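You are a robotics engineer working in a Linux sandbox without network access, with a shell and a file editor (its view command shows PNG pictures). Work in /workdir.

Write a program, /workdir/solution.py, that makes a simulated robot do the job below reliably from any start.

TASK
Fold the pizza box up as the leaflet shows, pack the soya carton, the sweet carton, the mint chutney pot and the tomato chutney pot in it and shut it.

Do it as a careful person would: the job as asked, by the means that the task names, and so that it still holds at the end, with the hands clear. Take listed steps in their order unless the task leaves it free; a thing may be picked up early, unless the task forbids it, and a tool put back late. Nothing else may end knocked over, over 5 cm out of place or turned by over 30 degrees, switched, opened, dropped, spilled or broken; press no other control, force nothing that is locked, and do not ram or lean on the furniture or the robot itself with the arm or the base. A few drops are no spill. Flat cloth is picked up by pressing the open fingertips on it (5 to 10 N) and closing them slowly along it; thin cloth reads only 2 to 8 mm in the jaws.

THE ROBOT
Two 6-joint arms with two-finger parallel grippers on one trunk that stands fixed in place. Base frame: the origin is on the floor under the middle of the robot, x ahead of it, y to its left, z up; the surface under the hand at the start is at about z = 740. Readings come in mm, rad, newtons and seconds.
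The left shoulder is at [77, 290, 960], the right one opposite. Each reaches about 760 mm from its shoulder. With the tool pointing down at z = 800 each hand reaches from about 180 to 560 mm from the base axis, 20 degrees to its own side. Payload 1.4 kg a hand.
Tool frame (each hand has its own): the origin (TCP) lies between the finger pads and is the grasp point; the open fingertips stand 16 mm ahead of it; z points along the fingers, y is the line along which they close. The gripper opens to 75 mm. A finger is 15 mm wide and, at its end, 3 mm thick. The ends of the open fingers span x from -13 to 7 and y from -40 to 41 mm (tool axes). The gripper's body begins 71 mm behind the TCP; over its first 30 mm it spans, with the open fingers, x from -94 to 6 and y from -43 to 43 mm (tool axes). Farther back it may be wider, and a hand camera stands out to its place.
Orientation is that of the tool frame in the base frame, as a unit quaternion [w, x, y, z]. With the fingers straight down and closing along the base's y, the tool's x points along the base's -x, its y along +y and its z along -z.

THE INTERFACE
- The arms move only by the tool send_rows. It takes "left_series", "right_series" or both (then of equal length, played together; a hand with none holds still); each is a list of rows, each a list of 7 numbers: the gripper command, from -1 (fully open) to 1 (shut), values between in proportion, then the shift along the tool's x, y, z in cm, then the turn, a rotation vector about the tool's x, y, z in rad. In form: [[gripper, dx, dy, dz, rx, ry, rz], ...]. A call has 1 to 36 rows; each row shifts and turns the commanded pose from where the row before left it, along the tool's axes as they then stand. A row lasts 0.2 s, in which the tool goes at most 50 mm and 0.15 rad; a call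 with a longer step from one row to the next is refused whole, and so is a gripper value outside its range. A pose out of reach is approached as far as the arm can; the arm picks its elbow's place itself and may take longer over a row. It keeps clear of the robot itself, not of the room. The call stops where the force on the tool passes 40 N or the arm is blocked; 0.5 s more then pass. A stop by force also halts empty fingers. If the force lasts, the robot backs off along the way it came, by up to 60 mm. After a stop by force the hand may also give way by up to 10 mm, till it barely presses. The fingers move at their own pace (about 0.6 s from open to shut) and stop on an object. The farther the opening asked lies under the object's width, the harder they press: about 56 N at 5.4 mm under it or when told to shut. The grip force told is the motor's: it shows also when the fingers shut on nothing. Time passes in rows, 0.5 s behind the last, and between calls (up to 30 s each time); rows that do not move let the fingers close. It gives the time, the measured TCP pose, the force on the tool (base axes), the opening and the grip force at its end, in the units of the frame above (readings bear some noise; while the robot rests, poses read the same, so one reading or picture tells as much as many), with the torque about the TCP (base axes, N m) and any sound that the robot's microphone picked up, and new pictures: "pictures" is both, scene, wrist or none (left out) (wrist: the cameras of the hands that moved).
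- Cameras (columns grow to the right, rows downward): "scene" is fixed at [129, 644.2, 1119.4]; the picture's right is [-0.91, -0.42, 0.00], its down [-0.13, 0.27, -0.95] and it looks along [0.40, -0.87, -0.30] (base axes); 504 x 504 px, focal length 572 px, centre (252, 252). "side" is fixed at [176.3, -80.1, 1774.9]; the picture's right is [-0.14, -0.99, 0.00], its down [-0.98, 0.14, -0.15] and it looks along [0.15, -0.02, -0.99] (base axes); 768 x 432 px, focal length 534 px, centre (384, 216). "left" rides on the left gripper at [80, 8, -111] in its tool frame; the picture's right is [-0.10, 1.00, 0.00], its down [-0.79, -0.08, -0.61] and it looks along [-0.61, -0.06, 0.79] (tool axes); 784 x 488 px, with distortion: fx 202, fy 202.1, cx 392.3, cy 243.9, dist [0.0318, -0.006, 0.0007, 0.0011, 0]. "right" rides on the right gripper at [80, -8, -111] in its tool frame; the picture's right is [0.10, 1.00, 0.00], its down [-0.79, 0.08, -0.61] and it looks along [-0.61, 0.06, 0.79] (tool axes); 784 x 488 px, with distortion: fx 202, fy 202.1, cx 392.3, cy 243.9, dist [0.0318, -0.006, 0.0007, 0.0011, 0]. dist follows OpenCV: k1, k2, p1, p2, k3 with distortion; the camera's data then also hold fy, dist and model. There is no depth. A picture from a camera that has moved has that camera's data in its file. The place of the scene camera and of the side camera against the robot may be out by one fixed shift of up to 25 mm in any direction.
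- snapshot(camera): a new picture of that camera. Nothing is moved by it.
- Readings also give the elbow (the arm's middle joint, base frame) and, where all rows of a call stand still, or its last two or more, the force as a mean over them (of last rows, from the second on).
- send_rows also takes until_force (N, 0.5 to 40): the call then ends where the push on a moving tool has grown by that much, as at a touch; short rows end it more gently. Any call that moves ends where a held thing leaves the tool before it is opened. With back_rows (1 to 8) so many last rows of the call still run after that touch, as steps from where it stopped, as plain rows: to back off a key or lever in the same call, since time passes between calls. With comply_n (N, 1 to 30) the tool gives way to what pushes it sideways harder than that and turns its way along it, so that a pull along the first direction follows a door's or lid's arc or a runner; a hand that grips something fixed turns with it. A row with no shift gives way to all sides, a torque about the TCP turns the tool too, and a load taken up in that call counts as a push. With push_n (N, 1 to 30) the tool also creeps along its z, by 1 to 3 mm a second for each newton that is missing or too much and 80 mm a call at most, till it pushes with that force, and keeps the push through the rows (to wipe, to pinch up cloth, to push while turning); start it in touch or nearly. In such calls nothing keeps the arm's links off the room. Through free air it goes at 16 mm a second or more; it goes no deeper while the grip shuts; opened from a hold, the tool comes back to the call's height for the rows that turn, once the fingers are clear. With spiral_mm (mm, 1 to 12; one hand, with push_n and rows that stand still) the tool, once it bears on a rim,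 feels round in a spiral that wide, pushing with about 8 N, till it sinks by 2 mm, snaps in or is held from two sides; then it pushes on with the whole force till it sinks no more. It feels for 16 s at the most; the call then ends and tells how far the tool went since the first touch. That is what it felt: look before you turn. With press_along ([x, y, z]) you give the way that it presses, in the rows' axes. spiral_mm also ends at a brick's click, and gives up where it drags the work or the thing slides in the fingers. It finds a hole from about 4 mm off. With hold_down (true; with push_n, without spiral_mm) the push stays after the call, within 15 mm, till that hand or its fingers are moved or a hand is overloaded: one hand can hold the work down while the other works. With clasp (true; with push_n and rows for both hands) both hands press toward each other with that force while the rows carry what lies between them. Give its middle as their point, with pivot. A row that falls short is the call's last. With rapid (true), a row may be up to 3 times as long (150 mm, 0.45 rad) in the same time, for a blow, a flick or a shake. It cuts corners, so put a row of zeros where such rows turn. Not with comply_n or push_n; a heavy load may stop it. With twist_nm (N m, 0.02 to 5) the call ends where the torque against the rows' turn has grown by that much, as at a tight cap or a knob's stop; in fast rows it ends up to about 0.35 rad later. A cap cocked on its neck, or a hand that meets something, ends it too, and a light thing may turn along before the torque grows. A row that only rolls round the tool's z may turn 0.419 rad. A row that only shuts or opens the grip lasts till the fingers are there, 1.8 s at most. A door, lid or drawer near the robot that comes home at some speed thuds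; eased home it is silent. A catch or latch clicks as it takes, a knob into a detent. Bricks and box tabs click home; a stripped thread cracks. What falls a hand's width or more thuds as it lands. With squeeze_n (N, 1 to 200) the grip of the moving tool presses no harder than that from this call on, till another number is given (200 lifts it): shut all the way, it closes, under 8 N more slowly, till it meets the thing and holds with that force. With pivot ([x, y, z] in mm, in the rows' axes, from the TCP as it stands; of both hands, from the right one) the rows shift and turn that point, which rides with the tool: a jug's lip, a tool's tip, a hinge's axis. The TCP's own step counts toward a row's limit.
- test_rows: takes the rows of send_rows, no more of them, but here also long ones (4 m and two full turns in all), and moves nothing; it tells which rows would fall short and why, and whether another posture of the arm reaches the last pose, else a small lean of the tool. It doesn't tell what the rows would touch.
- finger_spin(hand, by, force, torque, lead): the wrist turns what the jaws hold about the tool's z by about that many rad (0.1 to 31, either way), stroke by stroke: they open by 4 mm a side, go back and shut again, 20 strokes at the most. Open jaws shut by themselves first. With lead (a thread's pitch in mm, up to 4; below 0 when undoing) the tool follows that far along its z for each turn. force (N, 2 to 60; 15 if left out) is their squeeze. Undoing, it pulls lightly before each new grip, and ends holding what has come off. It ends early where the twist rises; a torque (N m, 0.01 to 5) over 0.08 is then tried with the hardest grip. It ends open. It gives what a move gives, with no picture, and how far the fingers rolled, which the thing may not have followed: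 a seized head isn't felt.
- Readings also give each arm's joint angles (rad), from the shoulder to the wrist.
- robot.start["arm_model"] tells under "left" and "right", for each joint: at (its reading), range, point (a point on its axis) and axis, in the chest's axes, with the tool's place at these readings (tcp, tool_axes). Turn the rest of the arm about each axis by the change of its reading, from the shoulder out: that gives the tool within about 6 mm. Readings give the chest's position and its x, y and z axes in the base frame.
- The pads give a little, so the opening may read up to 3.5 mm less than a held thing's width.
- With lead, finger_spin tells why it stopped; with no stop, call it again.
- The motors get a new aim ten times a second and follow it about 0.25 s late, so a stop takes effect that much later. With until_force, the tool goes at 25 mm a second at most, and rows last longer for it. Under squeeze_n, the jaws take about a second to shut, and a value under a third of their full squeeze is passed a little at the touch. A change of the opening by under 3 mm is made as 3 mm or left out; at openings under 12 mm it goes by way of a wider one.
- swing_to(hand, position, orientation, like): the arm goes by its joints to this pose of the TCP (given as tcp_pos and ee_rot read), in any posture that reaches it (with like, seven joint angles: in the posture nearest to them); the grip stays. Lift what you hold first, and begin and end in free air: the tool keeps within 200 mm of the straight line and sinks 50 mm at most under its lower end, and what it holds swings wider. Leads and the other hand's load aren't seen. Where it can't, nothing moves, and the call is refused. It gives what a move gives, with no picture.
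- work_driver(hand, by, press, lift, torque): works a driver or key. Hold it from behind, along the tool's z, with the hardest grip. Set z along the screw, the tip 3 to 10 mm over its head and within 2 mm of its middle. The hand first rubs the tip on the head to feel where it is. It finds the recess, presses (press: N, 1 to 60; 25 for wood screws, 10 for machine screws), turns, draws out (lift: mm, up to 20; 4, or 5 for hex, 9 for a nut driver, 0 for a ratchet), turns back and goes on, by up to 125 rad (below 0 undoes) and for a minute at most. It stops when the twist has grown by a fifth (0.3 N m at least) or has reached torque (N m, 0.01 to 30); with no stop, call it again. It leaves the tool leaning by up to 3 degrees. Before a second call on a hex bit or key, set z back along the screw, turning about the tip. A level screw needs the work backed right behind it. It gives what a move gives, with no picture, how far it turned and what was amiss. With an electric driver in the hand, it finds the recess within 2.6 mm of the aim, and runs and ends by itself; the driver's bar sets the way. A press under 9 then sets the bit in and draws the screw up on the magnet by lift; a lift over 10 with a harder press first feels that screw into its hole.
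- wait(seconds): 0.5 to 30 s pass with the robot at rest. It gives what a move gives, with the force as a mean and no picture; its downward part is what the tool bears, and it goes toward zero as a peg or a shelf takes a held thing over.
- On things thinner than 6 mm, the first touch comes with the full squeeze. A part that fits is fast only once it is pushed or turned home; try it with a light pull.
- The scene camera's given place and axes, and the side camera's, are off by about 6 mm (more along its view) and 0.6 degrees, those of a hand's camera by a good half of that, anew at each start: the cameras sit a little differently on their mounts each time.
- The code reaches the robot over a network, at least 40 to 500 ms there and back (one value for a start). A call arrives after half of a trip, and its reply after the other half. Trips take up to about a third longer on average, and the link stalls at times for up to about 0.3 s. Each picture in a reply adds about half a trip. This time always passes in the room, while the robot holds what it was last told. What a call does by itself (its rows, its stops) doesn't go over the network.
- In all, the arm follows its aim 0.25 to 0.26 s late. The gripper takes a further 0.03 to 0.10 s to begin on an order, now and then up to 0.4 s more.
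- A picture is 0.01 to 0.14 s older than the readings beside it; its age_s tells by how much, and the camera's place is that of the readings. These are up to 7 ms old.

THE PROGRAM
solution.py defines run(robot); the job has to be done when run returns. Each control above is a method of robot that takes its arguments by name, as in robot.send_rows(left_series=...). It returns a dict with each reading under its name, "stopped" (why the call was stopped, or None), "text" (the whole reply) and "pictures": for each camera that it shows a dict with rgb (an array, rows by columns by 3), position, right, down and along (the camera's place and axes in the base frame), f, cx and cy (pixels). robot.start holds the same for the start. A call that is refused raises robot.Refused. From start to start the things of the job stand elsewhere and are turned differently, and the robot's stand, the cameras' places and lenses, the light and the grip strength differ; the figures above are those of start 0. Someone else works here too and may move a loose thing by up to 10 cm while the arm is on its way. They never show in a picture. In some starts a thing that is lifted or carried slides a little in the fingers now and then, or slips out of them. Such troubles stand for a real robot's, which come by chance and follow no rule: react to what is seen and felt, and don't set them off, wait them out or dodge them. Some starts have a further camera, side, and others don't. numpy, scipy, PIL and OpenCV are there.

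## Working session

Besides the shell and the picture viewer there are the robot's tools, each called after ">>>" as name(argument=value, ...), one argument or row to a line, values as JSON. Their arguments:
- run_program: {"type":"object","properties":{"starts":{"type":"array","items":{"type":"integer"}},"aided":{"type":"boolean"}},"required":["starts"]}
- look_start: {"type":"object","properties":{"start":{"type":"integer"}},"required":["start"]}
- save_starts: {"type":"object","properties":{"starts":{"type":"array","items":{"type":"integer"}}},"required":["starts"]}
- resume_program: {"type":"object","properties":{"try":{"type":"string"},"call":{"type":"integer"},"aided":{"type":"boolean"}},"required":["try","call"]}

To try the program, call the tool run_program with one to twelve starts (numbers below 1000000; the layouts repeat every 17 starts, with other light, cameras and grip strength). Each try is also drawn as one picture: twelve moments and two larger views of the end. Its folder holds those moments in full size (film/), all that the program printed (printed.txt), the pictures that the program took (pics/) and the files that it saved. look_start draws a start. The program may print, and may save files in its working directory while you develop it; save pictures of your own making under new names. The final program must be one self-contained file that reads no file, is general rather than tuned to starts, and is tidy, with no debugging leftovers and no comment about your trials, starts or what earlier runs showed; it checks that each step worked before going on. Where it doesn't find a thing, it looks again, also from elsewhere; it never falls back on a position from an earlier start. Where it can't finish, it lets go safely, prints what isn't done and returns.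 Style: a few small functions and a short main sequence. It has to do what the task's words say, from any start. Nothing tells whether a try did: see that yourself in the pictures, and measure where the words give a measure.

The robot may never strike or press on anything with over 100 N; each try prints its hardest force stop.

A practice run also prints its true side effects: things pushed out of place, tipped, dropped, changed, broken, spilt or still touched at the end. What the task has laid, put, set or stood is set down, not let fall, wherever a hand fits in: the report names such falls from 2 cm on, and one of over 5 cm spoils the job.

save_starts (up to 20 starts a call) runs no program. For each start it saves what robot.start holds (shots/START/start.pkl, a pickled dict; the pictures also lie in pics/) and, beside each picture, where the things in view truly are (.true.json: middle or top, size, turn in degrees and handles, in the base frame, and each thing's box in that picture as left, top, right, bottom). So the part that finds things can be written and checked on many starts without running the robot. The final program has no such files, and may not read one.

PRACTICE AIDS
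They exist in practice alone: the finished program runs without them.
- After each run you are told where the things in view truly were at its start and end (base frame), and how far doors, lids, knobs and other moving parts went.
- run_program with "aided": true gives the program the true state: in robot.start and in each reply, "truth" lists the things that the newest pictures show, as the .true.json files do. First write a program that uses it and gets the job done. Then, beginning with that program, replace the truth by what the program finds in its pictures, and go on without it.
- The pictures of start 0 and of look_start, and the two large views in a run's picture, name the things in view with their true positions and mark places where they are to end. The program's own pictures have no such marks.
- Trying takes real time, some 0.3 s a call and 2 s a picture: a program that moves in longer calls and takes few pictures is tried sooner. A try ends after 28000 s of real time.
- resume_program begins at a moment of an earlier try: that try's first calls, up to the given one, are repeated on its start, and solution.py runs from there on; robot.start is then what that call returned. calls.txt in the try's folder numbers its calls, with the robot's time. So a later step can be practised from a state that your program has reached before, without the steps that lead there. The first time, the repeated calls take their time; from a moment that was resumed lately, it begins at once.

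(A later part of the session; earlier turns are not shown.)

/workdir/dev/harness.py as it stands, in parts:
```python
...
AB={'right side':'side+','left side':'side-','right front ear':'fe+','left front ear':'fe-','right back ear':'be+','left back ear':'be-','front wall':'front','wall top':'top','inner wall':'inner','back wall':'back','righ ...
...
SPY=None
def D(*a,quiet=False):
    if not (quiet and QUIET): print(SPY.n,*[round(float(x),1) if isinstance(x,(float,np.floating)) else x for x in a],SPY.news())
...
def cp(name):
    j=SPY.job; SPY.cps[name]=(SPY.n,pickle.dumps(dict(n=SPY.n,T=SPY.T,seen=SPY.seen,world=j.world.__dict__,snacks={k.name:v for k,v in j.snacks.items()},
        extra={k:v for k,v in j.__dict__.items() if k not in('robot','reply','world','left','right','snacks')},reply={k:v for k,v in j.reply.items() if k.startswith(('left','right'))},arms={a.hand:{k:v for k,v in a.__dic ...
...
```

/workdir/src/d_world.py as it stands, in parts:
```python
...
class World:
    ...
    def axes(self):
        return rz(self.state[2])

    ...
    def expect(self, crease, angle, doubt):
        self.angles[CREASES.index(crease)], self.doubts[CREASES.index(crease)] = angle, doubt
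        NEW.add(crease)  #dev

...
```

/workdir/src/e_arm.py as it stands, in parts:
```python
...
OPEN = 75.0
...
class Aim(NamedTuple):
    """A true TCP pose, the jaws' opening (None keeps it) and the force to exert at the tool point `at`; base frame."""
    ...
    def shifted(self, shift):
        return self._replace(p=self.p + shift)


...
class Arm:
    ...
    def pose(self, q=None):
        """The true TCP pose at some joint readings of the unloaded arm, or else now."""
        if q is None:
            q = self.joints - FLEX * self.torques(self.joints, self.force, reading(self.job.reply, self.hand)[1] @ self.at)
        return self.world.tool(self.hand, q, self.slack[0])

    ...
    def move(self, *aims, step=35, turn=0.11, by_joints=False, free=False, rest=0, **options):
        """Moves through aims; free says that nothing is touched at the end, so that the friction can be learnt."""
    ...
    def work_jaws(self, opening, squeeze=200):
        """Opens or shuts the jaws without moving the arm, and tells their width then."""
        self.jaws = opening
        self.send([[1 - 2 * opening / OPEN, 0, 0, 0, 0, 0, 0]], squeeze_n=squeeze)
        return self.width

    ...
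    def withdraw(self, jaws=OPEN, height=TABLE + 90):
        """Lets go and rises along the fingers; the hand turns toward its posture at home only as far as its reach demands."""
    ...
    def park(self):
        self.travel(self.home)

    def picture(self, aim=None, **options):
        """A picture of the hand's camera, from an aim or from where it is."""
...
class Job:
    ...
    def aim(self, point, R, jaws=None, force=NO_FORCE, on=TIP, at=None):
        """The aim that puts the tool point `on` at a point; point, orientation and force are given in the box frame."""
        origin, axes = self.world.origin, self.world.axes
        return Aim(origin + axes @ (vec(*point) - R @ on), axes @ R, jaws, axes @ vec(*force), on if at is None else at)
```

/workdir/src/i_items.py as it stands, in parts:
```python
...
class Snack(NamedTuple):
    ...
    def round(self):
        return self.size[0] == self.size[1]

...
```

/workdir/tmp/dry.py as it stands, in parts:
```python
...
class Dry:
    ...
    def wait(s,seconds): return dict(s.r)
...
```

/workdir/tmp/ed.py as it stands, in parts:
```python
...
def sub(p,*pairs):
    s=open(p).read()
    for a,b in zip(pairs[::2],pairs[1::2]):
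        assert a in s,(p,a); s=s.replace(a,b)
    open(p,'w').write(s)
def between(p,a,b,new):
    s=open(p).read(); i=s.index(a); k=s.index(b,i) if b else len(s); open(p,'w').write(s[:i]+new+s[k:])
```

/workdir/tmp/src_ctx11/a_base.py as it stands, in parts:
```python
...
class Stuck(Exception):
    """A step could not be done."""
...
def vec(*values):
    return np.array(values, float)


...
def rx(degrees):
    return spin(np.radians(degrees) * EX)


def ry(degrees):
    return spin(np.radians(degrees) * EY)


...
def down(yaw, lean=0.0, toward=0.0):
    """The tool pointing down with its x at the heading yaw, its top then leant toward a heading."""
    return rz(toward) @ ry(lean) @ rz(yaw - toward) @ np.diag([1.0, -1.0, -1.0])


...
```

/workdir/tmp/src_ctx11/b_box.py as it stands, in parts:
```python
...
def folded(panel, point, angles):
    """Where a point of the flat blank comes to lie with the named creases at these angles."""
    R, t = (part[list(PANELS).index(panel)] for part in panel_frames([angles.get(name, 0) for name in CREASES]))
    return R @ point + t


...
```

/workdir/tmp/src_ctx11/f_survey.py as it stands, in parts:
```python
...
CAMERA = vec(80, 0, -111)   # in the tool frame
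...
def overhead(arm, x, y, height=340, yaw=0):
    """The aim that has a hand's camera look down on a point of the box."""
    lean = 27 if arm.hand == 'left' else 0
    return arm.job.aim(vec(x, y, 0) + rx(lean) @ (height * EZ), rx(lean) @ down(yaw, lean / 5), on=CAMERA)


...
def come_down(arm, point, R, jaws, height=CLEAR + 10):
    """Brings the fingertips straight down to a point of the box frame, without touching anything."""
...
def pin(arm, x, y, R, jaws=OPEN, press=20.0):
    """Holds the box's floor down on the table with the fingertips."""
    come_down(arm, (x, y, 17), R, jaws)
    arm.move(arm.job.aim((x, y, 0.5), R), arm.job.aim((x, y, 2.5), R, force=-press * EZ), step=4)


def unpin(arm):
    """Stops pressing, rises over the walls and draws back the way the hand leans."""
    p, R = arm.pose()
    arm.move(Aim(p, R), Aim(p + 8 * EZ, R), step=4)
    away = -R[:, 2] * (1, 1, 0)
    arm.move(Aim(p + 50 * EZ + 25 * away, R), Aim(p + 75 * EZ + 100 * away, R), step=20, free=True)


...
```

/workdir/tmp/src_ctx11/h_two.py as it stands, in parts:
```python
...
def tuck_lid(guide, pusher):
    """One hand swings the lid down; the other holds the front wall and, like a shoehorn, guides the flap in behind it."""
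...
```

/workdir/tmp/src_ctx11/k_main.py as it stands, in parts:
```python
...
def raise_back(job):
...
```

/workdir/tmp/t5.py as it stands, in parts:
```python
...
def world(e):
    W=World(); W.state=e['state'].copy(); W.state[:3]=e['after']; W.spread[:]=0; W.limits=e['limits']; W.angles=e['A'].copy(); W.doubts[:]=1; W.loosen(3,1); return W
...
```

```bash
cd /workdir; cat src/h_two.py src/k_main.py
```

```text
# ---------------------------------------------------------------- folding with both hands

PACKING_PLACE = vec(365, -100, 182)     # x, y and heading of the box where both hands reach all of it
ROLLING_PLACE = vec(388, -180, 184)
HEEL = vec(-94, 0, -71)                 # the far lower edge of the gripper's body

# Stations of the hand that works the front: y and z of a fingertip, the lean, the jaws' width and the push along y and z.
RAISE = vec((-211, 5, 28, 75, 0, 0), (-208, 0, 28, 75, 1, -1.5), (-188, 0, 28, 75, 1.5, -1), (-188, 10, 28, 75, 2.5, 0.5),
            (-187, 24, 28, 75, 2.5, 1), (-179, 42, 28, 75, 2.5, 1), (-160, 56, 28, 75, 2.5, 1), (-136, 68, 28, 75, 2, 0.5),
            (-112, 76, 28, 75, 2, 0), (-90, 78, 28, 75, 2, 0), (-125, 76, 28, 75, 0, 0), (-150, 125, 28, 75, 0, 0))
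ROLL = vec((-190, 56, 26, 0, 0, 0), (-150, 58, 26, 0, 0, 0), (-128, 68, 26, 0, 1, 0), (-108, 75, 26, 10, 2, 0),
           (-88, 79, 24, 35, 3.5, 0), (-69, 78, 20, 60, 3.5, -1.5), (-55, 67, 15, 68, 2, -3), (-49, 51, 10, 68, 0, -4),
           (-53, 35, 6, 64, -1.5, -5), (-64, 23, 3, 56, -2.5, -5), (-74, 16, 1, 45, -3, -4), (-79, 14, 0, 24, -1, -2))
ROLL_AGAIN = vec((-140, 64, 50, 46, 0, 0), (-108, 69, 50, 46, 1.5, 0), (-88, 76, 50, 46, 3, 0), (-67, 77, 50, 46, 3.5, -1.5),
                 (-55, 67, 35, 50, 3, -3), (-49, 51, 20, 50, 2, -4), (-53, 35, 8, 46, 0, -5), (-64, 23, 3, 45, -2.5, -5), *ROLL[-2:])


def sweep_ear(arm, side, end):
    """Sweeps an ear round its upright crease, so far that it stays turned in and yet springs against the wall that rises."""
    job, R = arm.job, down(0, 22, 45 * end) if side < 0 else down(0, 18, 90 * end)
    way = [vec(side * (86.5 - 46 * s), end * (88.2 + 46 * c), 31 - 8 * max(c, 0)) for s, c in map(sincos, np.linspace(-50, 156, 17))]
    way[0] = way[0] + (10 * side * (side > 0), 8 * end, 0)
    come_down(arm, way[0], R, 0)
    arm.move(*(job.aim(station, R) for station in way[1:]), step=8)
    for push in (0.7, 1.4, 2.1):
        if end * (arm.point() - way[-1])[1] > 2:
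            arm.move(job.aim(way[-1], R, force=-push * end * EY))
    D('ear', arm.point() - way[-1])  #dev
    arm.move(*(job.aim(station, R) for station in way[-2:6:-1]), step=10)
    arm.move(job.aim(way[7] + 55 * EZ, R), step=15, free=True)


def pinch_side(arm, side, end, angle=87):
    """Pinches a side near the floor, leaning away from that end of the box; gives the aim that keeps the side upright."""
    y, lean = (-70, 35) if end > 0 else (50, 25)
    point, R = (87 * side, y, 10), ry((90 - angle) * side) @ down(-90 * end, lean, -90 * end)
    come_down(arm, (91 * side, y, 10), R, 62)
    arm.move(arm.job.aim(point, R, 30))
    if not 1 < arm.work_jaws(0, 30) < 6:
        raise Stuck('the side is not in the jaws')
    return arm.job.aim(point, R)


def turn_ear(holder, pusher, side, end):
    """One hand holds the box down by a side and keeps that upright; the other turns the side's ear."""
    hold = pinch_side(holder, side, end)
    holder.move(hold._replace(force=-12 * EZ))
    sweep_ear(pusher, side, end)
    holder.move(hold)
    holder.withdraw(45, TABLE + 100)


def front_stations(job, table, finger):
    """The aims for a table of stations: finger is 1 for the fingertip nearer the lid, -1 for the other."""
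    return [job.aim((60, y, z), rx(lean) @ down(0, np.interp(y, (-160, -80), (0, 5))), width, (0, *push), TIP - finger * width / 2 * EY)
            for y, z, lean, width, *push in table]


def reach_down(arm, aim):
    arm.travel(aim.shifted(60 * EZ), squeeze_n=200)
    arm.settle(aim.shifted(60 * EZ), 3)
    arm.move(aim, step=15, free=True)
    arm.settle(aim, 1.5)


def lift_front(holder, pusher):
    """One hand tips the box up by a side, so that a finger of the other gets under the front and can sweep it upright."""
    job, hold = holder.job, pinch_side(holder, 1, -1)
    way = front_stations(job, RAISE, -1)
    reach_down(pusher, way[0])
    tipped = Aim(hold.p + job.world.axes @ vec(0, 2, 17), job.world.axes @ rx(-3) @ ry(3) @ job.world.axes.T @ hold.R)
    holder.follow(tipped, step=5, free=True)
    holder.settle(tipped, 2)
    pusher.move(*way[1:3], step=7)
    D('under', pusher.point(pusher.at), holder.point())  #dev
    holder.follow(hold, hold._replace(force=-20 * EZ), step=4)
    D('down', pusher.point(pusher.at), holder.point())  #dev
    pusher.follow(*way[3:], step=7)
    holder.follow(hold)
    holder.withdraw(45, TABLE + 100)


def roll_front(arm):
    """Pushes the front wall upright and rolls its top and inner wall over the ears, down into the box."""
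    way = front_stations(arm.job, ROLL_AGAIN if arm.job.rolled else ROLL, 1)
    reach_down(arm, way[0])
    arm.job.rolled = True
    for crease, angle in (('front', 50), ('top', 40), ('inner', 35)):
        arm.world.expect(crease, angle, 15)
    for aim in way[1:]:
        if aim.force[2] > -2.5:
            arm.follow(aim, step=7)
        elif not arm.bear_down(aim, step=7):
            raise Stuck('the inner wall does not go down')
        D('roll', arm.point(arm.at)[1:], arm.force[2])  #dev


def pinch_roll(arm):
    """Closes the jaws over the rolled wall near its end, and tells whether its three layers lie between them."""
    aim = arm.job.aim((60, -88.2, 16), down(0, 5), 14)
    for _ in range(3):
        arm.follow(aim, step=7)
        if arm.point()[0] > 52:
            break
        aim = aim.shifted((60 - arm.point()[0]) * arm.world.axes[:, 0])
    for press in (2, 4, 6):
        if arm.work_jaws(0, 25 + 5 * press) < 11.5:
            break
        D('jam', arm.point(), arm.width, arm.grip)  #dev
        arm.work_jaws(arm.width + 8)
        arm.follow(aim.shifted(-7 * EZ)._replace(jaws=None, force=-press * EZ))
    arm.work_jaws(0, 40)
    D('pinch', arm.point(), arm.width, arm.grip)  #dev
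    return 6.5 < arm.width < 11.5 and arm.point()[2] < 30


def press_tabs(arm):
    """Pinches the rolled wall, which lines the tabs up, and leans the gripper's heel on it; as the pinch slackens they go home."""
    job, point = arm.job, vec(*arm.point()[:2], 17) + 3 * EX
    arm.work_jaws(11)
    arm.follow(job.aim(point + 5 * EZ, down(0, -22)), turn=0.05)
    for press in (21, 24, 26, 28):
        arm.follow(job.aim(point + 2 * EZ, down(0, -25), at=HEEL), step=3)
        arm.work_jaws(0, 30)
        arm.follow(job.aim(point, down(0, -25), force=-press * EZ, at=HEEL), step=3, squeeze_n=8)
        arm.work_jaws(12)
        D('press', press, arm.point(), vec(*job.reply['left_force']))  #dev
        if job.clicks:
            break
    arm.follow(job.aim(point + 5 * EZ, down(0, -22), 14), job.aim(point + 22 * EZ, down(0, -10), 45))
    arm.move(job.aim(point + 60 * EZ, down(0, 5), OPEN), step=15)


def lift_lid(holder, lifter):
    """Holds the floor down and swings the back wall upright, with the lid, by a wing that pivots in the jaws."""
    job, wing = holder.job, holder.world.angle('wing+')
    R = down(90, 90 - wing, 0)

    def station(back, lid):
        return job.aim(folded('wing+', vec(110, 252, 0), {'back': back, 'lid': lid, 'wing+': wing}), rx(0.28 * back) @ R, on=vec(-7, 0, 4))

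    pin(holder, -20, -22, rx(27) @ down(0, 8), 0, 16)
    come_down(lifter, folded('wing+', vec(98, 259, 0), {'wing+': wing}), R, 45)
    if 1 < lifter.work_jaws(0, 20) < 6:
        lifter.move(*(station(back, 4) for back in (5, 15, 30, 45, 60, 75, 84)), step=15)
        D('up')  #dev
        lifter.move(*(station(back, -1) for back in (75, 60, 45, 33)), step=15)
    D('lifted', lifter.width)  #dev
    lifter.withdraw(30, lifter.pose()[0][2] + 60)
    lifter.move(Aim(*lifter.pose()).shifted(45 * job.world.axes[:, 0]))
    unpin(holder)


def on_lid(job, back, lid, press=0.0):
    """The aim of shut fingers that push the lid from behind: by its far edge while it overhangs, then by its face."""
    R, angles = rx(-30) @ down(0, 12), {'back': back, 'lid': lid}
    if back + lid < 77:
        return job.aim(folded('lid', vec(0, 314.7, -HALF_CARD), angles), R, 0, on=vec(0, 13.8, -19))
    return job.aim(folded('lid', vec(0, 272, -HALF_CARD), angles), R, 0, -press * EZ, on=TIP + np.interp(lid, (30, 90), (3, 0)) * EY)


def tuck_lid(guide, pusher):
    """One hand swings the lid down; the other holds the front wall and, like a shoehorn, guides the flap in behind it."""
    job = guide.job
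    come_down(guide, (15, -78, 60), rx(42) @ down(0, 10), 0, 90)
    guide.move(job.aim((15, -78, 48), rx(42) @ down(0, 10), force=-10 * EZ), step=4)
    start = min(job.world.angle('back') - 14, 20)
    pusher.travel(on_lid(job, start, 5).shifted(job.world.axes @ vec(40, 50, 80)), height=0)
    pusher.move(on_lid(job, start, 5).shifted(job.world.axes @ vec(0, 30, 0)), free=True)
    pusher.move(*(on_lid(job, back, 8) for back in np.linspace(start, 91, 7)), step=20)
    pusher.move(*(on_lid(job, 90, lid) for lid in (20, 35, 50, 61)), step=10)
    D('lid', pusher.point())  #dev
    guide.move(job.aim((15, -74, 50), rx(18) @ down(0, 10), force=-2 * EZ), turn=0.05)
    D('horn', guide.point())  #dev
    pusher.move(*(on_lid(job, 90, lid) for lid in (68, 75, 82)), step=7)
    tucked = pusher.point()[2] < 79
    D('lid', pusher.point())  #dev
    if not tucked:
        pusher.move(on_lid(job, 90, 55), step=10)
    guide.move(Aim(*guide.pose()), *(job.aim(point, rx(25) @ down(0, 10)) for point in ((15, -92, 90), (15, -135, 110))), step=10)
    D('horn out')  #dev
    if tucked:
        pusher.move(on_lid(job, 90, 87), on_lid(job, 90, 90, 3), step=5)
        D('pressed', pusher.point())  #dev
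    unpin(pusher)


# ---------------------------------------------------------------- the steps

def room(job):
    """The y up to which the table is free of the snacks and their board."""
    return min(top[1] for top in job.snacks.values()) - 72


def find_things(job):
    for arm in sorted((job.left, job.right), key=lambda arm: -SIDE[arm.hand] * arm.pose()[0][1]):
        arm.swing(arm.home)
    search_snacks(job.left, SNACKS)
    job.left.park()
    if room(job) < -70:
        raise Stuck('the board stands where the box has to be folded')
    survey(job.right, np.arange(96, 265, 6.0) - job.world.state[2])
    if job.towel is None:
        job.towel = find_towel(job.right, beside_blank(job.world))
    place_box(job.right, vec(392, -205 if room(job) < 80 else -180, 184), 16)
    places = {'right': survey(job.right, np.arange(-8, 9, 4.0))}
    job.right.park()
    places['left'] = survey(job.left, np.arange(-8, 9, 4.0))
    job.world.join_arms(places)
    D('joined', job.world.state[:3])  #dev
    search_snacks(job.left, SNACKS)
    job.left.park()


def return_towel(job):
    """A towel that lay on the blank's edge has come along with it; it goes back to where it was."""
    if job.towel is None:
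        return
    for first in (True, False, False):
        found = find_towel(job.right, (job.towel + beside_blank(job.world)) / 2 if first else job.towel)
        if found is None or np.linalg.norm(found - job.towel) < (35 if first else 28):
            break
        pin(job.left, 20, 10, down(-60, 42, -60))
        move_towel(job.right, found, job.towel)
        unpin(job.left)
    job.left.park()


def raise_sides(job):
    look(job.right)
    for side in ('side-', 'side+'):
        bend(job.left, job.right, side, 75, vec(392, np.clip(room(job) - 225, -205, -180), 184))
    job.left.park()


def turn_ears(job):
    for holder, pusher, end, name in ((job.left, job.right, 1, 'back'), (job.right, job.left, -1, 'front')):
        ears = {side: name + mark for side, mark in ((-1, ' ear-'), (1, ' ear+')) if job.world.angle(name + mark) < 45}
        if not ears:
            continue
        place_box(job.right, vec(372, np.clip(room(job) - 205, -195, -170), 187), 14)
        job.right.park()
        for side, ear in ears.items():
            job.world.expect(ear, 20, 25)
            turn_ear(holder, pusher, side, end)
            job.world.expect(ear, 65, 26)
        job.left.park()
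        look(job.right, overhead(job.right, 0, 40 * end, 230, -90 * end))
        if min(map(job.world.angle, ears.values())) < 45:
            raise Stuck(f'a {name} ear does not stay turned in')


def raise_front(job):
    if job.world.angle('front') < 25:
        place_box(job.right, ROLLING_PLACE - np.clip(60 - room(job), 0, 48) * EY)
        for crease, angle, doubt in (('front', 35, 15), ('top', 10, 5), ('inner', 10, 5)):
            job.world.expect(crease, angle, doubt)
        lift_front(job.right, job.left)
        job.left.park()
        look(job.right)
    if job.world.angle('front') < 25:
        raise Stuck('the front wall does not rise')


def double_front(job):
    place_box(job.right, ROLLING_PLACE)
    hold = pinch_side(job.right, 1, -1, 91)
    job.right.move(hold._replace(force=-20 * EZ))
    roll_front(job.left)
    if not pinch_roll(job.left):
        raise Stuck('the front wall does not roll over')
    for crease in ('front', 'top', 'inner', 'front ear+', 'front ear-', 'side+', 'side-'):
        job.world.expect(crease, 89.6, 0.5)
    job.right.follow(hold)
    job.right.withdraw(45, TABLE + 100)
    job.right.park()


def lock_front(job):
    if job.world.angle('front') < 75:
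        double_front(job)
    elif not job.clicks:
        come_down(job.left, (60, -88.2, 25), down(0, 5), 45)
        if not pinch_roll(job.left):
            raise Stuck('the front wall is not in the jaws')
    if not job.clicks:
        pull_box(job.left, PACKING_PLACE + 3 * EZ)
        press_tabs(job.left)
        job.left.park()
    if not job.clicks:
        raise Stuck('the tabs do not click home')
    look(job.right)


def crease_lid(job):
    place_box(job.right, PACKING_PLACE, 16)
    for crease, least in (('wing-', 86), ('wing+', 86), ('flap', 88)):
        bend(job.left, job.right, crease, least, PACKING_PLACE)
    job.left.park()


def raise_back(job):
    if job.world.angle('back') < 15:
        place_box(job.right, PACKING_PLACE)
        job.right.park()
        job.world.expect('back', 30, 13)
        job.world.expect('lid', 3, 4)
        lift_lid(job.left, job.right)
        job.right.park()
        look(job.left)
    if job.world.angle('back') < 15:
        raise Stuck('the back wall does not rise')


def pack_snacks(job):
    for _ in range(8):
        picture = look(job.left)
        snack = next((snack for snack in SNACKS if not is_packed(job.left, snack, picture)), None)
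        if snack is None:
            return
        pack_snack(job.left, snack)
    raise Stuck(f'the {snack.name} could not be packed')


def shut_lid(job):
    tuck_lid(job.left, job.right)
    job.left.park()
    for crease in ('back', 'lid', 'flap', 'wing+', 'wing-'):
        job.world.expect(crease, 90, 4)
    look(job.right)
    job.right.park()


STEPS = (('find the blank and the snacks', find_things), ('put the towel back', return_towel),
         ('raise the sides', raise_sides), ('turn the ears in', turn_ears),
         ('raise the front wall', raise_front), ('roll and lock the front wall', lock_front),
         ("crease the lid's wings and flap", crease_lid), ('raise the back wall', raise_back),
         ('pack the snacks', pack_snacks), ('shut the lid', shut_lid))


def clear_hands(job):
    """Both hands let go of the box and go home; one that is stopped on its way tries again after the other."""
    for arm in (job.left, job.right) * 2:
        if np.linalg.norm(arm.pose()[0] - arm.home.p) > 30:
            try:
                arm.withdraw(min(OPEN, arm.width + 25), TABLE + 110)
                arm.park()
                arm.swing(arm.home)
            except Stuck as mishap:
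                print(f'On its way home, {mishap}.')


def persist(job, step):
    """Does a step; after a mishap it clears the hands, looks at the box again and goes on from what it sees."""
    for last in (False, False, False, True):
        try:
            return step(job)
        except Stuck as mishap:
            D('MISHAP', mishap); cp('m%d' % SPY.n)  #dev
            if last or step in NO_RETRY:
                raise
            clear_hands(job)
            if step is not find_things:
                arm = job.left if job.world.angle('back') > 10 else job.right
                look(arm)
                arm.park()


def run(robot):
    job = Job(robot)
    for done, (_, step) in enumerate(STEPS):
        try:
            persist(job, step)
        except Stuck as mishap:
            print(f'Stopped, because {mishap}. Not done: ' + '; '.join(what for what, _ in STEPS[done:]) + '.')
            break
    clear_hands(job)
NO_RETRY = ()  #dev
```

```bash
cd /workdir; cat src/i_items.py src/j_pack.py src/j_towel.py
```

```text
# ---------------------------------------------------------------- finding the snacks

BOARD = 8.0                 # the thickness of the board on which the snacks are served
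GRAIN, PATTERN = 1.5, 38    # mm per pixel of the views in which snacks are sought, and half a pattern's width in pixels


class Snack(NamedTuple):
    """A carton has a white label in a coloured border, a pot a coloured disc in a white rim; label holds their half sizes."""
    name: str
    size: tuple
    label: tuple
    hues: tuple
    place: tuple            # x, y and the heading of the hand in the box frame

    @property
    def round(self):
        return self.size[0] == self.size[1]

    def outline(self, grow=0.0):
        a, b = vec(*self.label) + grow
        if self.round:
            return a * vec(*[(c, s, 0) for s, c in map(sincos, range(0, 360, 9))])
        corners = vec((a, b, 0), (-a, b, 0), (-a, -b, 0), (a, -b, 0))
        return np.vstack([np.linspace(p, q, 10, endpoint=False) for p, q in zip(corners, np.roll(corners, -1, 0))])


SNACKS = (Snack('soya carton', (100, 52, 32), (44.5, 20.5), (15, 64), (-43, 28, -90)),
          Snack('sweet carton', (72, 42, 24), (31.8, 16.8), (65, 95), (32, 46, 0)),
          Snack('mint chutney pot', (46, 46, 30), (20, 20), (100, 190), (7, -37, 0)),
          Snack('tomato chutney pot', (46, 46, 30), (20, 20), (-60, 34), (46, -3, -118)))


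def colour_share(colours, hues, pale=0.25):
    """How fully, from 0 to 1, colours are of a hue; what is paler than `pale` doesn't count."""
    red, green, blue = np.moveaxis(np.log(colours + 4), -1, 0)
    chroma = red - green - 0.05 + 1j * (green - blue - 0.08)
    hue = np.degrees(np.angle(chroma))
    return (((hue - hues[0]) % 360 < hues[1] - hues[0]) * np.clip((np.abs(chroma) / pale - 1) / 2, 0, 1)).astype(np.float32)


def band(snack, yaw, inner, outer):
    """A pattern that takes the mean between two outlines of a snack's top; an inner of None takes all within the outer."""
    pattern = np.zeros((2 * PATTERN + 1,) * 2, np.float32)
    for value, grow in ((1, outer), (0, inner)):
        if grow is not None:
            cv2.fillPoly(pattern, [np.round(((snack.outline(grow) @ rz(-yaw))[:, :2] / GRAIN + PATTERN) * 16).astype(np.int32)], value, shift=4)
    return pattern / pattern.sum()


def likeness(snack, colours):
    """For each heading, how much each place of a view from above looks like a snack's top.

    A pot's lid may glare, so that it is told by its thin white rim and only faintly by its colour.
    """
    def mean(values, pattern):
        return cv2.matchTemplate(values, pattern, cv2.TM_CCORR)

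    light = np.log(colours.min(2) + 10)
    if snack.round:
        ridge = cv2.morphologyEx(light, cv2.MORPH_TOPHAT, cv2.getStructuringElement(cv2.MORPH_ELLIPSE, (7, 7)))
        rim = mean(np.clip(ridge / 0.2, 0, 1), band(snack, 0, 0, 2.5) - band(snack, 0, -5, -2.5))
        return [(0, rim * np.clip(1.5 * mean(colour_share(colours, snack.hues, 0.08), band(snack, 0, None, -1)), 0, 1))]
    white = np.clip((light - cv2.erode(light, np.ones((9, 9))) - 0.15) / 0.4, 0, 1) * (1 - colour_share(colours, (0, 360), 0.2))
    share = colour_share(colours, snack.hues, 0.15)
    return [(yaw, mean(white, band(snack, yaw, -4, -1) - band(snack, yaw, 1, 4)).clip(0) ** 2
             * np.clip(2 * mean(share, band(snack, yaw, 0, 3.3)), 0, 1)) for yaw in range(0, 180, 5)]


def spot(snack, picture, camera, around, radius):
    """The middle of a snack's top and its heading, near a point that lies at the top's height; None if it isn't there."""
    grid, best = table_grid(-radius - 60, radius + 60, -radius - 60, radius + 60, GRAIN, 0) + around, (0,)
    for yaw, scores in likeness(snack, colours_at(picture, project(picture, camera, grid))):
        _, score, _, (column, row) = cv2.minMaxLoc(scores)
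        best = max(best, (score, *grid[row + PATTERN, column + PATTERN], yaw))
    SCORE[0] = best[0]  #dev
    return vec(*best[1:]) if best[0] > (0.45 if snack.round else 0.3) else None


def fit_top(snack, picture, camera, found):
    """Refines what spot found on the label's edge, whose size also tells the height."""
    def cost(change):
        middle = found[:3] + vec(*change[:2], 0) + change[2] * (found[:3] - camera[0]) / (found[2] - camera[0][2])
        rings = vec(snack.outline(1.6), snack.outline(-1.6)) @ rz(-found[3] - change[3]) + middle
        outside, inside = colours_at(picture, project(picture, camera, rings))[..., 2].mean(1)
        return (inside - outside if snack.round else outside - inside), vec(*middle, found[3] + change[3])

    simplex = np.vstack([np.zeros(4), np.diag([1.0, 1.0, 4.0, 2.0])])
    return cost(minimize(lambda change: cost(change)[0], np.zeros(4), method='Nelder-Mead',
                         options=dict(initial_simplex=simplex, xatol=0.05, fatol=0.02)).x)[1]


SCORE = [0, 0]  #dev


# ---------------------------------------------------------------- packing

SNACK_VIEWS = [((350, 170, 950), (170, 12, 170)), ((430, 120, 900), (110, 20, 130)), ((420, 330, 930), (215, 15, 200)),
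               ((270, 230, 920), (165, 0, 0)), ((360, -10, 900), (150, 20, 130))]
SQUEEZE = 10.0


def search_snacks(arm, snacks):
    """Looks over the table till all these snacks have been seen, and notes where they are."""
    missing = list(snacks)
    for point, way in SNACK_VIEWS:
        picture = arm.picture(tip_at(point, down(*way), OPEN))
        for snack in list(missing):
            found = spot(snack, picture, arm.world.camera(picture), vec(400, 170, TABLE + BOARD + snack.size[2]), 360)
            D('search', snack.name[:5], found, '%.2f' % SCORE[0], quiet=True)  #dev
            if found is not None:
                arm.job.snacks[snack] = found
                missing.remove(snack)
        if not missing:
            return
    raise Stuck(f'the {missing[0].name} was not found')


def measure(arm, snack, picture, around, radius):
    """The middle of a snack's top and its heading in a near picture, or None."""
    camera = arm.world.camera(picture)
    found = spot(snack, picture, camera, around[:3], radius)
    found = found if found is None else fit_top(snack, picture, camera, found)
    D('measure', snack.name[:5], found, '%.2f' % SCORE[0], true_item(snack))  #dev
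    return found


def holding(snack, top, yaw, lean, jaws=None):
    """The aim of a hand at this heading and lean that has the middle of a snack's top at a point."""
    return tip_at(top[:3] - 18 * EZ, down(yaw, lean, yaw), jaws)


def berth(world, snack):
    """Where the middle of a snack's top is to lie in the box, and the heading of the hand that sets it down."""
    x, y, yaw = snack.place
    return world.origin + world.axes @ vec(x, y, 2 * HALF_CARD + snack.size[2]), world.state[2] + yaw


def choose_hold(arm, snack):
    """The heading and lean of the hand with which it best reaches both a snack and its berth."""
    top, (goal, goal_yaw) = arm.job.snacks[snack], berth(arm.world, snack)

    def merit(hold):
        aims = holding(snack, top, *hold), holding(snack, goal, goal_yaw, hold[1])
        there, here = (arm.ease(aim, aim.shifted(65 * EZ)) for aim in aims)
        return min(there, here, 0.2) + 0.01 * there - 0.001 * abs(hold[1] - 18)

    yaws = np.arange(0, 360, 30) if snack.round else top[3] + vec(0, 180)
    return max(((yaw, lean) for yaw in yaws for lean in range(6, 35, 4)), key=merit)


def approach(arm, snack):
    """Brings the open hand over a snack, wherever that now lies, and tells the hold to take it with."""
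    snacks = arm.job.snacks
    for _ in range(5):
        yaw, lean = choose_hold(arm, snack)
        picture = arm.picture(holding(snack, snacks[snack], yaw, lean, OPEN).shifted(60 * EZ), height=TABLE + 110, squeeze_n=200)
        before, found = snacks[snack], measure(arm, snack, picture, snacks[snack], 120)
        if found is None:
            search_snacks(arm, [snack])
            continue
        snacks[snack], turn = found, 0 if snack.round else wrap(2 * (found[3] - yaw)) / 2
        if np.linalg.norm(found[:2] - before[:2]) < 18 and abs(turn) < 12:
            return yaw + turn, lean
    raise Stuck(f'the {snack.name} was not found')


def holds(arm, snack):
    return arm.grip > 2 and abs(arm.width - snack.size[1] + 2) < 7


def pick(arm, snack, yaw, lean):
    """Takes a snack and lifts it over the height of the walls; gives the aim at which it was taken."""
    top = arm.job.snacks[snack].copy()
    top[2] = np.clip(top[2] + 3 - snack.size[2], TABLE + 2, TABLE + BOARD) + snack.size[2]
    aim = holding(snack, top, yaw, lean)
    for height, tolerance in ((28, 2), (0, 1.5)):
        arm.move(aim.shifted(height * EZ)._replace(jaws=snack.size[1] + 20), step=12, free=True)
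        arm.settle(aim.shifted(height * EZ), tolerance)
    arm.work_jaws(0, SQUEEZE)
    D('grasp', arm.width, arm.grip)  #dev
    if holds(arm, snack):
        arm.move(aim.shifted(58 * EZ), step=15, free=True)
    return aim


def lower(arm, aim):
    """Brings a held snack down to an aim; where it lands on something on the way, it is lifted again. Tells whether it got there."""
    for height, tolerance in ((60, 2), (36, 1.5), (18, 2), (0, 2)):
        arm.move(aim.shifted(height * EZ), step=12, free=height > 0)
        arm.settle(aim.shifted(height * EZ), tolerance)
        if arm.pose()[0][2] - aim.p[2] - height > 6:
            arm.move(aim.shifted(64 * EZ), step=12, free=True)
            return False
    D('down', arm.pose()[0] - aim.p)  #dev
    return True


def release(arm, snack):
    arm.work_jaws(snack.size[1] + 7)
    arm.move(Aim(*arm.pose()).shifted(60 * EZ), step=12, free=True)


def put(arm, snack, lean):
    """Carries a snack over its berth, sees how it sits in the jaws, and sets it down there; tells whether it did."""
    world = arm.world
    for again in (False, True):
        if again:
            look(arm, jaws=None)
        goal, yaw = berth(world, snack)
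        picture = arm.picture(holding(snack, goal, yaw, lean).shifted(64 * EZ), height=0, step=25)
        p, R = arm.pose()
        held = p + R @ TIP + 18 * EZ
        found = measure(arm, snack, picture, held, 25)
        slid = NO_FORCE if found is None else np.clip(R @ ((found[:3] - held) @ R * (1, 0, 1)), (-20, -20, -8), (20, 20, 2))
        D('over', 'slid', slid, arm.width)  #dev
        if (again or world.has_stayed(picture)) and lower(arm, holding(snack, goal, yaw, lean).shifted(-slid)):
            arm.job.snacks[snack] = vec(*goal, yaw)
            return True
    return False


def is_packed(arm, snack, picture):
    """Whether a picture shows a snack standing on the box's floor, clear of where the wings and the flap come down."""
    world = arm.world
    found = measure(arm, snack, picture, berth(world, snack)[0], 60)
    if found is None:
        return False
    arm.job.snacks[snack] = found
    x, y, z = ((snack.outline(4) @ rz(-found[3]) + found[:3] - world.origin) @ world.axes).T
    return np.abs(x).max() < 78 and y.min() > -68 and y.max() < 88 and z[0] < snack.size[2] + 18


def pack_snack(arm, snack):
    """Takes a snack to the box. One that can't be set down there goes back to where it stood, so that it is never let fall."""
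    yaw, lean = approach(arm, snack)
    taken_at = pick(arm, snack, yaw, lean)
    try:
        if holds(arm, snack) and put(arm, snack, lean):
            return release(arm, snack)
    except Stuck as mishap:
        print(f'With the {snack.name}: {mishap}.')
    if not holds(arm, snack):
        return arm.withdraw(min(OPEN, arm.width + 25), TABLE + 100)
    arm.travel(taken_at.shifted(60 * EZ), height=TABLE + 100)
    arm.move(taken_at, step=12)
    release(arm, snack)


# ---------------------------------------------------------------- the towel

def beside_blank(world):
    return world.origin + world.axes @ vec(-180, 250, 20)


def reaching(arm, point, lean, jaws):
    """The aim of a hand that points away from its shoulder, with its fingertips at a point."""
    inward = heading(links(arm.hand)[0][1] - point)
    return tip_at(point, down(inward, lean, inward), jaws)


def towel_middle(picture, camera, around):
    """The middle of the biggest patch of red checks near a point; None if there is none."""
    grid = table_grid(-300, 300, -300, 300, 3, 0) + around
    red = (colour_share(colours_at(picture, project(picture, camera, grid)), (-8, 24)) > 0.15).astype(np.uint8)
    _, _, patches, middles = cv2.connectedComponentsWithStats(cv2.morphologyEx(red, cv2.MORPH_CLOSE, np.ones((15, 15))))
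    area, column, row = max(zip(patches[1:, cv2.CC_STAT_AREA], *middles[1:].T), default=(0, 0, 0))
    SCORE[0] = area  #dev
    return grid[round(row), round(column)] if area > 600 else None


def find_towel(arm, around):
    """Looks out toward a point for the towel."""
    shoulder = links(arm.hand)[0][1]
    far = min(np.linalg.norm((around - shoulder)[:2]) - 50, 545)
    picture = arm.picture(reaching(arm, shoulder + rz(heading(around - shoulder)) @ vec(far, 0, -60), np.interp(far, (400, 545), (14, 32)), OPEN))
    found = towel_middle(picture, arm.world.camera(picture), around)
    D('towel', found, SCORE[0], SPY.T.get('towel', {}).get('centre'))  #dev
    return found


def move_towel(arm, start, goal, by=()):
    """Takes the crumpled towel a little before its middle, draws it by some points and lays it with its middle at a goal."""
    def hold(middle, height, jaws=None):
        point = middle + back * inward + height * EZ
        return reaching(arm, point, np.interp(np.linalg.norm((point - shoulder)[:2]), (470, 600), (25, 44)), jaws)

    shoulder = links(arm.hand)[0][1]
    inward = rz(heading(shoulder - goal)) @ EX
    for back in range(25, 70, 5):
        if arm.margin(hold(goal, 70)) > 0.06:
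            break
    arm.travel(hold(start, 80, OPEN), squeeze_n=200)
    arm.move(hold(start, -6), step=12)
    D('towel grip', arm.work_jaws(0, 40), back)  #dev
    for aim in [hold(point, 10) for point in by]:
        arm.follow(aim, step=10)
        D('pull', arm.point(), arm.pose()[0] - aim.p, vec(*arm.job.reply['right_force']), arm.width, SPY.T['towel']['centre'])  #dev
    arm.follow(hold(goal, 45), hold(goal, 0), step=15)
    D('towel there', arm.width)  #dev
    arm.work_jaws(OPEN)
    arm.move(hold(goal, 85).shifted(50 * inward), step=15, free=True)
```

```bash
cd /workdir; cat src/c_vision.py; ls runs | tail -20; cat sm; cat tmp/ed.py; cat tmp/lib.py
```

```text
# ---------------------------------------------------------------- pictures

CARD_OVER_TABLE = 0.26      # how much the card's log(red / blue) lies above the table's
UNSURE = 10.0               # a panel whose angle is in this much doubt is not used to place the box


def project(picture, pose, points):
    """Pixels of points, seen by a camera at pose = (position, axes); nan for what lies out of its sight."""
    x, y, z = np.moveaxis((points - pose[0]) @ pose[1], -1, 0)
    z = np.where(z > 0.39 * np.hypot(x, y), z, np.nan)
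    x, y = x / z, y / z
    k1, k2, p1, p2, k3 = picture.get('dist', np.zeros(5))
    r2 = x * x + y * y
    k = 1 + r2 * (k1 + r2 * (k2 + r2 * k3))
    x, y = x * k + 2 * p1 * x * y + p2 * (r2 + 2 * x * x), y * k + p1 * (r2 + 2 * y * y) + 2 * p2 * x * y
    return np.stack([picture['f'] * x + picture['cx'], picture.get('fy', picture['f']) * y + picture['cy']], -1) - 0.5


def colours_at(picture, pixels):
    """Smoothed colours at a grid of pixels; black outside the picture."""
    if 'smooth' not in picture:
        picture['smooth'] = cv2.GaussianBlur(picture['rgb'].astype(np.float32), (0, 0), 0.7)
    return cv2.remap(picture['smooth'], np.nan_to_num(pixels, nan=-9).astype(np.float32), None, cv2.INTER_LINEAR)


def brownness(colours):
    return np.log((colours[..., 0] + 4) / (colours[..., 2] + 4))


def table_grid(x0, x1, y0, y1, step, z):
    x, y = np.meshgrid(np.arange(x0, x1, step), np.arange(y0, y1, step))
    return np.dstack([x, y, np.full(x.shape, z)]).astype(float)


def find_edges(picture, pixels, normals, reach, limit):
    """For each pixel, how far along its normal the card ends and the table begins; nan where no such edge is near."""
    steps = np.arange(-reach - 4, reach + 4.1, 0.5)
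    colours = colours_at(picture, pixels[:, None] + steps[None, :, None] * normals[:, None])
    brown, green = brownness(colours), colours[..., 1]
    inside, outside = np.s_[:, 3:-13], np.s_[:, 13:-3]
    fits = (brown[inside] > limit) & (brown[outside] < limit) & (brown[outside] > limit - 0.3) & (green.min(1, keepdims=True) > 1) \
        & (green[outside] > 0.75 * green[inside]) & (green[inside] > 0.3 * green[outside])
    drop = np.where(fits, brown[inside] - brown[outside], 0)
    best = (np.minimum(drop, 0.3) * (1 - 0.3 * np.abs(steps[8:-8]) / reach)).argmax(1)
    rows, near = np.arange(len(best))[:, None], best[:, None] + np.arange(3, 14)
    window = colours[rows, near]
    slope = np.einsum('nkc,nc->nk', window[:, 2:] - window[:, :-2], window[:, -1] - window[:, 0]).clip(1e-3) ** 2
    return np.where(drop[rows[:, 0], best] > 0.14, np.sum(slope * steps[near[:, 1:-1]], 1) / slope.sum(1), np.nan)


def blurred_outline(picture, pose, angles):
    """How many samples of the box's outline, at these crease angles, find no sharp edge in a picture."""
    _, _, points, outward = silhouette(angles, pose[0])
    across = colours_at(picture, project(picture, pose, points[:, None] + np.arange(-3, 2.1)[:, None] * outward[:, None]))
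    return np.clip(1 - np.ptp(np.log(across + 10), 1).max(1) / 0.15, 0, 1).sum()


def nudged(pose, change):
    return pose[0] + change[:3], spin(change[3:6]) @ pose[1]


def match_box(picture, pose, spread, angles, doubts, limit):
    """Fits the camera's pose (box frame, with covariance spread) and the crease angles to the box's outline.

    Returns the changes to both, their covariance and how many points of the outline were found.
    """
    size = 6 + len(angles)
    root = np.zeros((size, size))
    root[:6, :6], root[6:, 6:] = np.linalg.cholesky(spread), np.diag(doubts)
    state, sure = np.zeros(size), {'floor': True}
    for name, doubt in zip(CREASES, doubts):
        sure[name] = doubt < UNSURE and sure[PANELS[name].parent]
    for reach in (20, 12, 7, 4, 3):
        change = root @ state
        now = nudged(pose, change)
        index, face, points, outward = silhouette(angles + change[6:], now[0])
        pixels = project(picture, now, points)
        along = project(picture, now, points + np.cross(outward, points - now[0]) / 300) - pixels
        normals = along[:, ::-1] * (1, -1) / np.linalg.norm(along, axis=1, keepdims=True)
        normals *= np.sign(np.sum(normals * (project(picture, now, points + outward) - pixels), 1))[:, None]
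        edges = find_edges(picture, pixels, normals, reach, limit)
        found = np.isfinite(edges) & np.array(list(sure.values()))[EDGE_PANEL[index]]
        targets = (pixels + edges[:, None] * normals)[found]

        def misses(trial):
            change = root @ trial
            seen = project(picture, nudged(pose, change), edge_places(angles + change[6:], index[found], face[found]))
            return np.nan_to_num(np.sum((seen - targets) * normals[found], 1))

        def costs(trial):
            scale, miss = max(0.6, reach / 6), misses(trial)
            return np.concatenate([np.sign(miss) * np.sqrt(np.log1p((miss / scale) ** 2)), trial])

        fit = least_squares(costs, state, max_nfev=15)
        state = fit.x
    return root @ state, root @ np.linalg.inv(fit.jac.T @ fit.jac) @ root.T, int(np.sum(np.abs(misses(state)) < 1.2))


def fingertip_pixel(grey, guess):
    """The apex of the dark finger near a pixel: the middle of its topmost row that is four pixels wide."""
    zoom, (left, top) = 4, np.round(guess - 16).astype(int)
    patch = cv2.resize(grey[top:top + 40, left:left + 32], None, fx=zoom, fy=zoom, interpolation=cv2.INTER_LINEAR)
    dark = patch < (np.percentile(patch, 3) + np.percentile(patch, 70)) / 2
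    row = max(np.flatnonzero(dark.sum(1) < 4 * zoom), default=0)
    return vec(left, top) + (vec(np.flatnonzero(dark[row]).mean() if dark[row].any() else np.nan, row) + 0.5) / zoom - 0.5


083_start3
083_start31
083_start5
083_start7
084_start0
084_start1
084_start11
084_start12
084_start13
084_start14
084_start4
084_start6
084_start8
085_start14
086_start8
087_start14
088_start14
089_start8
090_start8
091_start14
#!/bin/bash
# sm run [from-step-marker] : compact output
cd /workdir; for d in runs/$(printf %03d $1)_*${S}; do echo; echo "${d#runs/}"; grep -v '^\s*$' $d/printed.txt | { if [ -n "$2" ]; then sed -n "/=== $2/,\$p"; else cat; fi; } | { if [ -n "$3" ]; then sed "/=== $3/q"; else cat; fi; } | grep -vE "${X:-shove}" | sed -E 's/ look [0-9\/]+ \[[^]]*\]/ L/; s/=== ([0-9]).* t=/==\1 t/; s/box\(([0-9]+),(-?[0-9]+),[01],([0-9]+),0\)/@\1,\2,\3/; s/([0-9])\.[0-9]?([] ])/\1\2/g; s/ +/ /g; s/\[ /[/g; s/ \]/]/g; s/ $//; s/side/s/g; s/front ear/fe/g; s/back ear/be/g' | cut -c1-${W:-110} | tr '\n' '|'; done; echo
import os; os.chdir('/workdir')
def sub(p,*pairs):
    s=open(p).read()
    for a,b in zip(pairs[::2],pairs[1::2]):
        assert a in s,(p,a); s=s.replace(a,b)
    open(p,'w').write(s)
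def between(p,a,b,new):
    s=open(p).read(); i=s.index(a); k=s.index(b,i) if b else len(s); open(p,'w').write(s[:i]+new+s[k:])
import glob,json,pickle,time,sys,os
os.chdir('/workdir')
for f in sorted(glob.glob('/workdir/src/[a-z]_*.py')): exec(compile(open(f).read(),f,'exec'))
np.set_printoptions(precision=1,suppress=True,linewidth=170)
def load(p):
    c=json.load(open(p+'.json')); c['rgb']=np.ascontiguousarray(cv2.imread(p+'.png')[...,::-1]); return c
def draw(W,pic,pose=None):
    im=np.ascontiguousarray(pic['rgb'][...,::-1]); pose=pose or W.camera_at_box(pic,W.state)
    for u in project(pic,pose,silhouette(W.angles,pose[0])[2]):
        if np.isfinite(u).all(): cv2.circle(im,tuple((u*8).round().astype(int)),5,(255,0,0),-1,cv2.LINE_AA,3)
    return im
def D(*a,**k): pass
def check_hands(*a): pass
class Mock:
    def __init__(s,r): s.start=r
def restore(run,name,suf=''):
    d=glob.glob(f'runs/{run:03d}_*{suf}')[0]; st=pickle.loads(pickle.load(open(d+'/cps.pkl','rb'))[name][1]); j=Job(Mock(st['reply'])); j.world.__dict__.update(st['world']); j.__dict__.update(st['extra'])
    for a in(j.left,j.right): a.__dict__.update(st['arms'][a.hand])
    j.snacks={k:st['snacks'][k.name] for k in SNACKS if k.name in st.get('snacks',{})}; j.T=st['T']
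    return j
NEW=set()
def true_item(s): return ''
```

```bash
cd /workdir; cp -r src tmp/src_ctx12; python3 - <<'E'
import sys; sys.path.insert(0,'tmp')
from ed import *
between('src/h_two.py','def lift_lid','def on_lid','''def pinch_wing(arm, side):
    """Pinches a wing, which leaves it leaning out a little; it is its rubbing on the side that keeps the lid shut."""
    name, R = 'wing+' if side > 0 else 'wing-', down(90, (90 - WING) * side)
    come_down(arm, folded(name, vec(98 * side, 259, 0), {name: WING}), R, 45)
    if not 1 < arm.work_jaws(0, 20) < 6:
        raise Stuck('the wing is not in the jaws')
    arm.world.expect(name, WING, 3)
    D('wing', arm.width)  #dev
    return R


def lift_lid(holder, lifter):
    """Holds the floor down, sets both wings and swings the back wall upright, with the lid, by a wing that pivots in the jaws."""
    def station(back, lid):
        point = folded('wing+', vec(110, 252, 0), {'back': back, 'lid': lid, 'wing+': WING})
        return lifter.job.aim(point, rx(0.28 * back) @ R, on=vec(-7, 0, 4))

    pin(holder, -20, -22, rx(27) @ down(0, 8), 0, 16)
    pinch_wing(lifter, -1)
    lifter.withdraw(30)
    D('let go')  #dev
    R = pinch_wing(lifter, 1)
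    lifter.move(*(station(back, 4) for back in (5, 15, 30, 45, 60, 75, 84)), step=15)
    D('up')  #dev
    lifter.move(*(station(back, -1) for back in (75, 60, 45, 33)), step=15)
    D('lifted', lifter.width)  #dev
    lifter.withdraw(30, lifter.pose()[0][2] + 60)
    lifter.move(Aim(*lifter.pose()).shifted(45 * lifter.world.axes[:, 0]))
    unpin(holder)


''')
sub('src/h_two.py',"HEEL = vec(-94, 0, -71) ","WING = 82.0                             # the angle at which a wing both slips into the box and rubs on its side\nHEEL = vec(-94, 0, -71) ")
E
cat > dev/x2.py <<'E'
def now(): return {AB.get(n,n):round(t['now'],1) for n,t in SPY.T.items() if n in('back wall','lid','right lid wing','left lid wing','lid flap','right side','left side')}
def experiment(j):
    global WING
    WING=WV
    print(now()); raise_back(j); print(now()); cp('b')
    tuck_lid(j.left,j.right); j.left.park()
    for k in range(2):
        j.right.picture(overhead(j.right,65,20)); print(now())
        if not k: j.right.picture(j.aim((150,20,190),ry(25)@down(0),OPEN,on=CAMERA)); SPY.wait(seconds=20)
E
echo "WV=72" | cat - dev/x2.py > dev/x3.py; ./mk x3 84:s6:1; S=start1 ./sm 84 5
```

```text
084_start1 417

084_start1
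298 ==5 t643|312 edge 27 57 7 w-=48 near14|324 peak 77/-1 81/-1 86/0 102/4 124/2 151/1 167/0 6 w-=169|328 L wing-:91 w-=91|342 edge 27 51 7 w+=42 near10|355 peak 70/0 81/0 89/0 92/3 99/3 117/2 143/0 166/-2 6 w+=162 near15|359 L wing+:91 w+=87|379 edge 27 58 8 flap=45|391 peak 84/0 100/2 116/2 131/2 145/2 161/1 3 flap=160 w-=90|395 L flap:84 flap=83|412 peak 98/3 127/1 151/-1 166/-1 3 flap=164|416 L flap:90 flap=89|417 ==6 t859|432 up|433 lifted 2 lid=9|440 L back:24 lid:-3 lid=-2|440 ==7 t904|441 L|441 measure soya None 0.06 T(434,197,780,86 t0)|442 measure soya [433 196 776 85] 0.39 T(434,197,780,86 t0)|449 grasp 51 9|451 measure soya [405 -139 832 95] 0.33 T(409,-130,836,95 t1) back=22|451 over slid [1 -11 -1] 51|463 down [-1 -0 0]|466 L|466 measure soya [405 -127 774 95] 0.69 T(409,-122,775,96 t0)|466 measure sweet None 0.00 T(513,191,772,86 t0)|467 measure sweet [511 183 767 85] 0.61 T(513,191,772,86 t0)|478 grasp 0 46|481 L|481 measure soya [406 -127 774 95] 0.69 T(409,-122,775,96 t0)|481 measure sweet None 0.00 T(450,184,772,91 t0)|482 measure sweet [454 185 776 89] 0.44 T(450,184,772,91 t0)|483 measure sweet [448 177 768 90] 0.54 T(450,184,772,91 t0)|487 grasp 41 6|489 measure sweet [338 -155 827 5] 0.41 T(335,-152,830,5 t1)|489 over slid [3 0 -0] 41|499 down [-0 -0 1]|502 L|502 measure soya [405 -127 774 95] 0.68 T(409,-122,775,96 t0)|502 measure sweet [327 -159 765 5] 0.68 T(331,-154,767,5 t0)|502 measure mint None -0.00 T(282,206,778,86 t0)|503 measure mint [281 200 773 3] 0.76 T(282,206,778,86 t0)|510 grasp 43 10|512 measure mint [353 -71 837 -1] 0.67 T(352,-68,839,1 t0)|512 over slid [-0 -0 0] 43|521 down [-0 0 1]|524 L|524 measure soya [405 -128 773 95] 0.67 T(409,-122,775,96 t0)|524 measure sweet [327 -159 766 4] 0.66 T(331,-154,767,5 t0)|524 measure mint [349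 -74 765 1] 0.73 T(350,-67,773,0 t0)|524 measure tomat None 0.02 T(357,202,778,86 t0)|525 measure tomat [357 195 772 4] 0.71 T(357,202,778,86 t0)|528 grasp 43 9|530 measure tomat None 0.28 T(319,-105,840,34 t0)|530 over slid [0 0 0] 43|543 down [0 1 -1]|546 L @366,-102,186|546 measure soya [403 -127 774 95] 0.69 T(407,-122,775,96 t0)|546 measure sweet [325 -159 766 4] 0.67 T(329,-153,767,5 t0)|546 measure mint [347 -73 767 2] 0.72 T(349,-66,773,0 t0)|546 measure tomat [317 -110 766 2] 0.77 T(320,-102,773,33 t0)|546 ==8 t1086|555 lid [-4 -19 117] lid=59|556 horn [17 -79 43] inner=90 flap=96|557 lid [-4 -32 78] lid=80 flap=104|558 horn out flap=96|559 pressed [-2 -38 51] w+=88 lid=91 flap=89|563 L back:89 lid:89 flap:90 wing+:90 wing-:90 be+=87 back=52 w+=87 lid=53|564 ==9 t1129|564 end t=1129|
```

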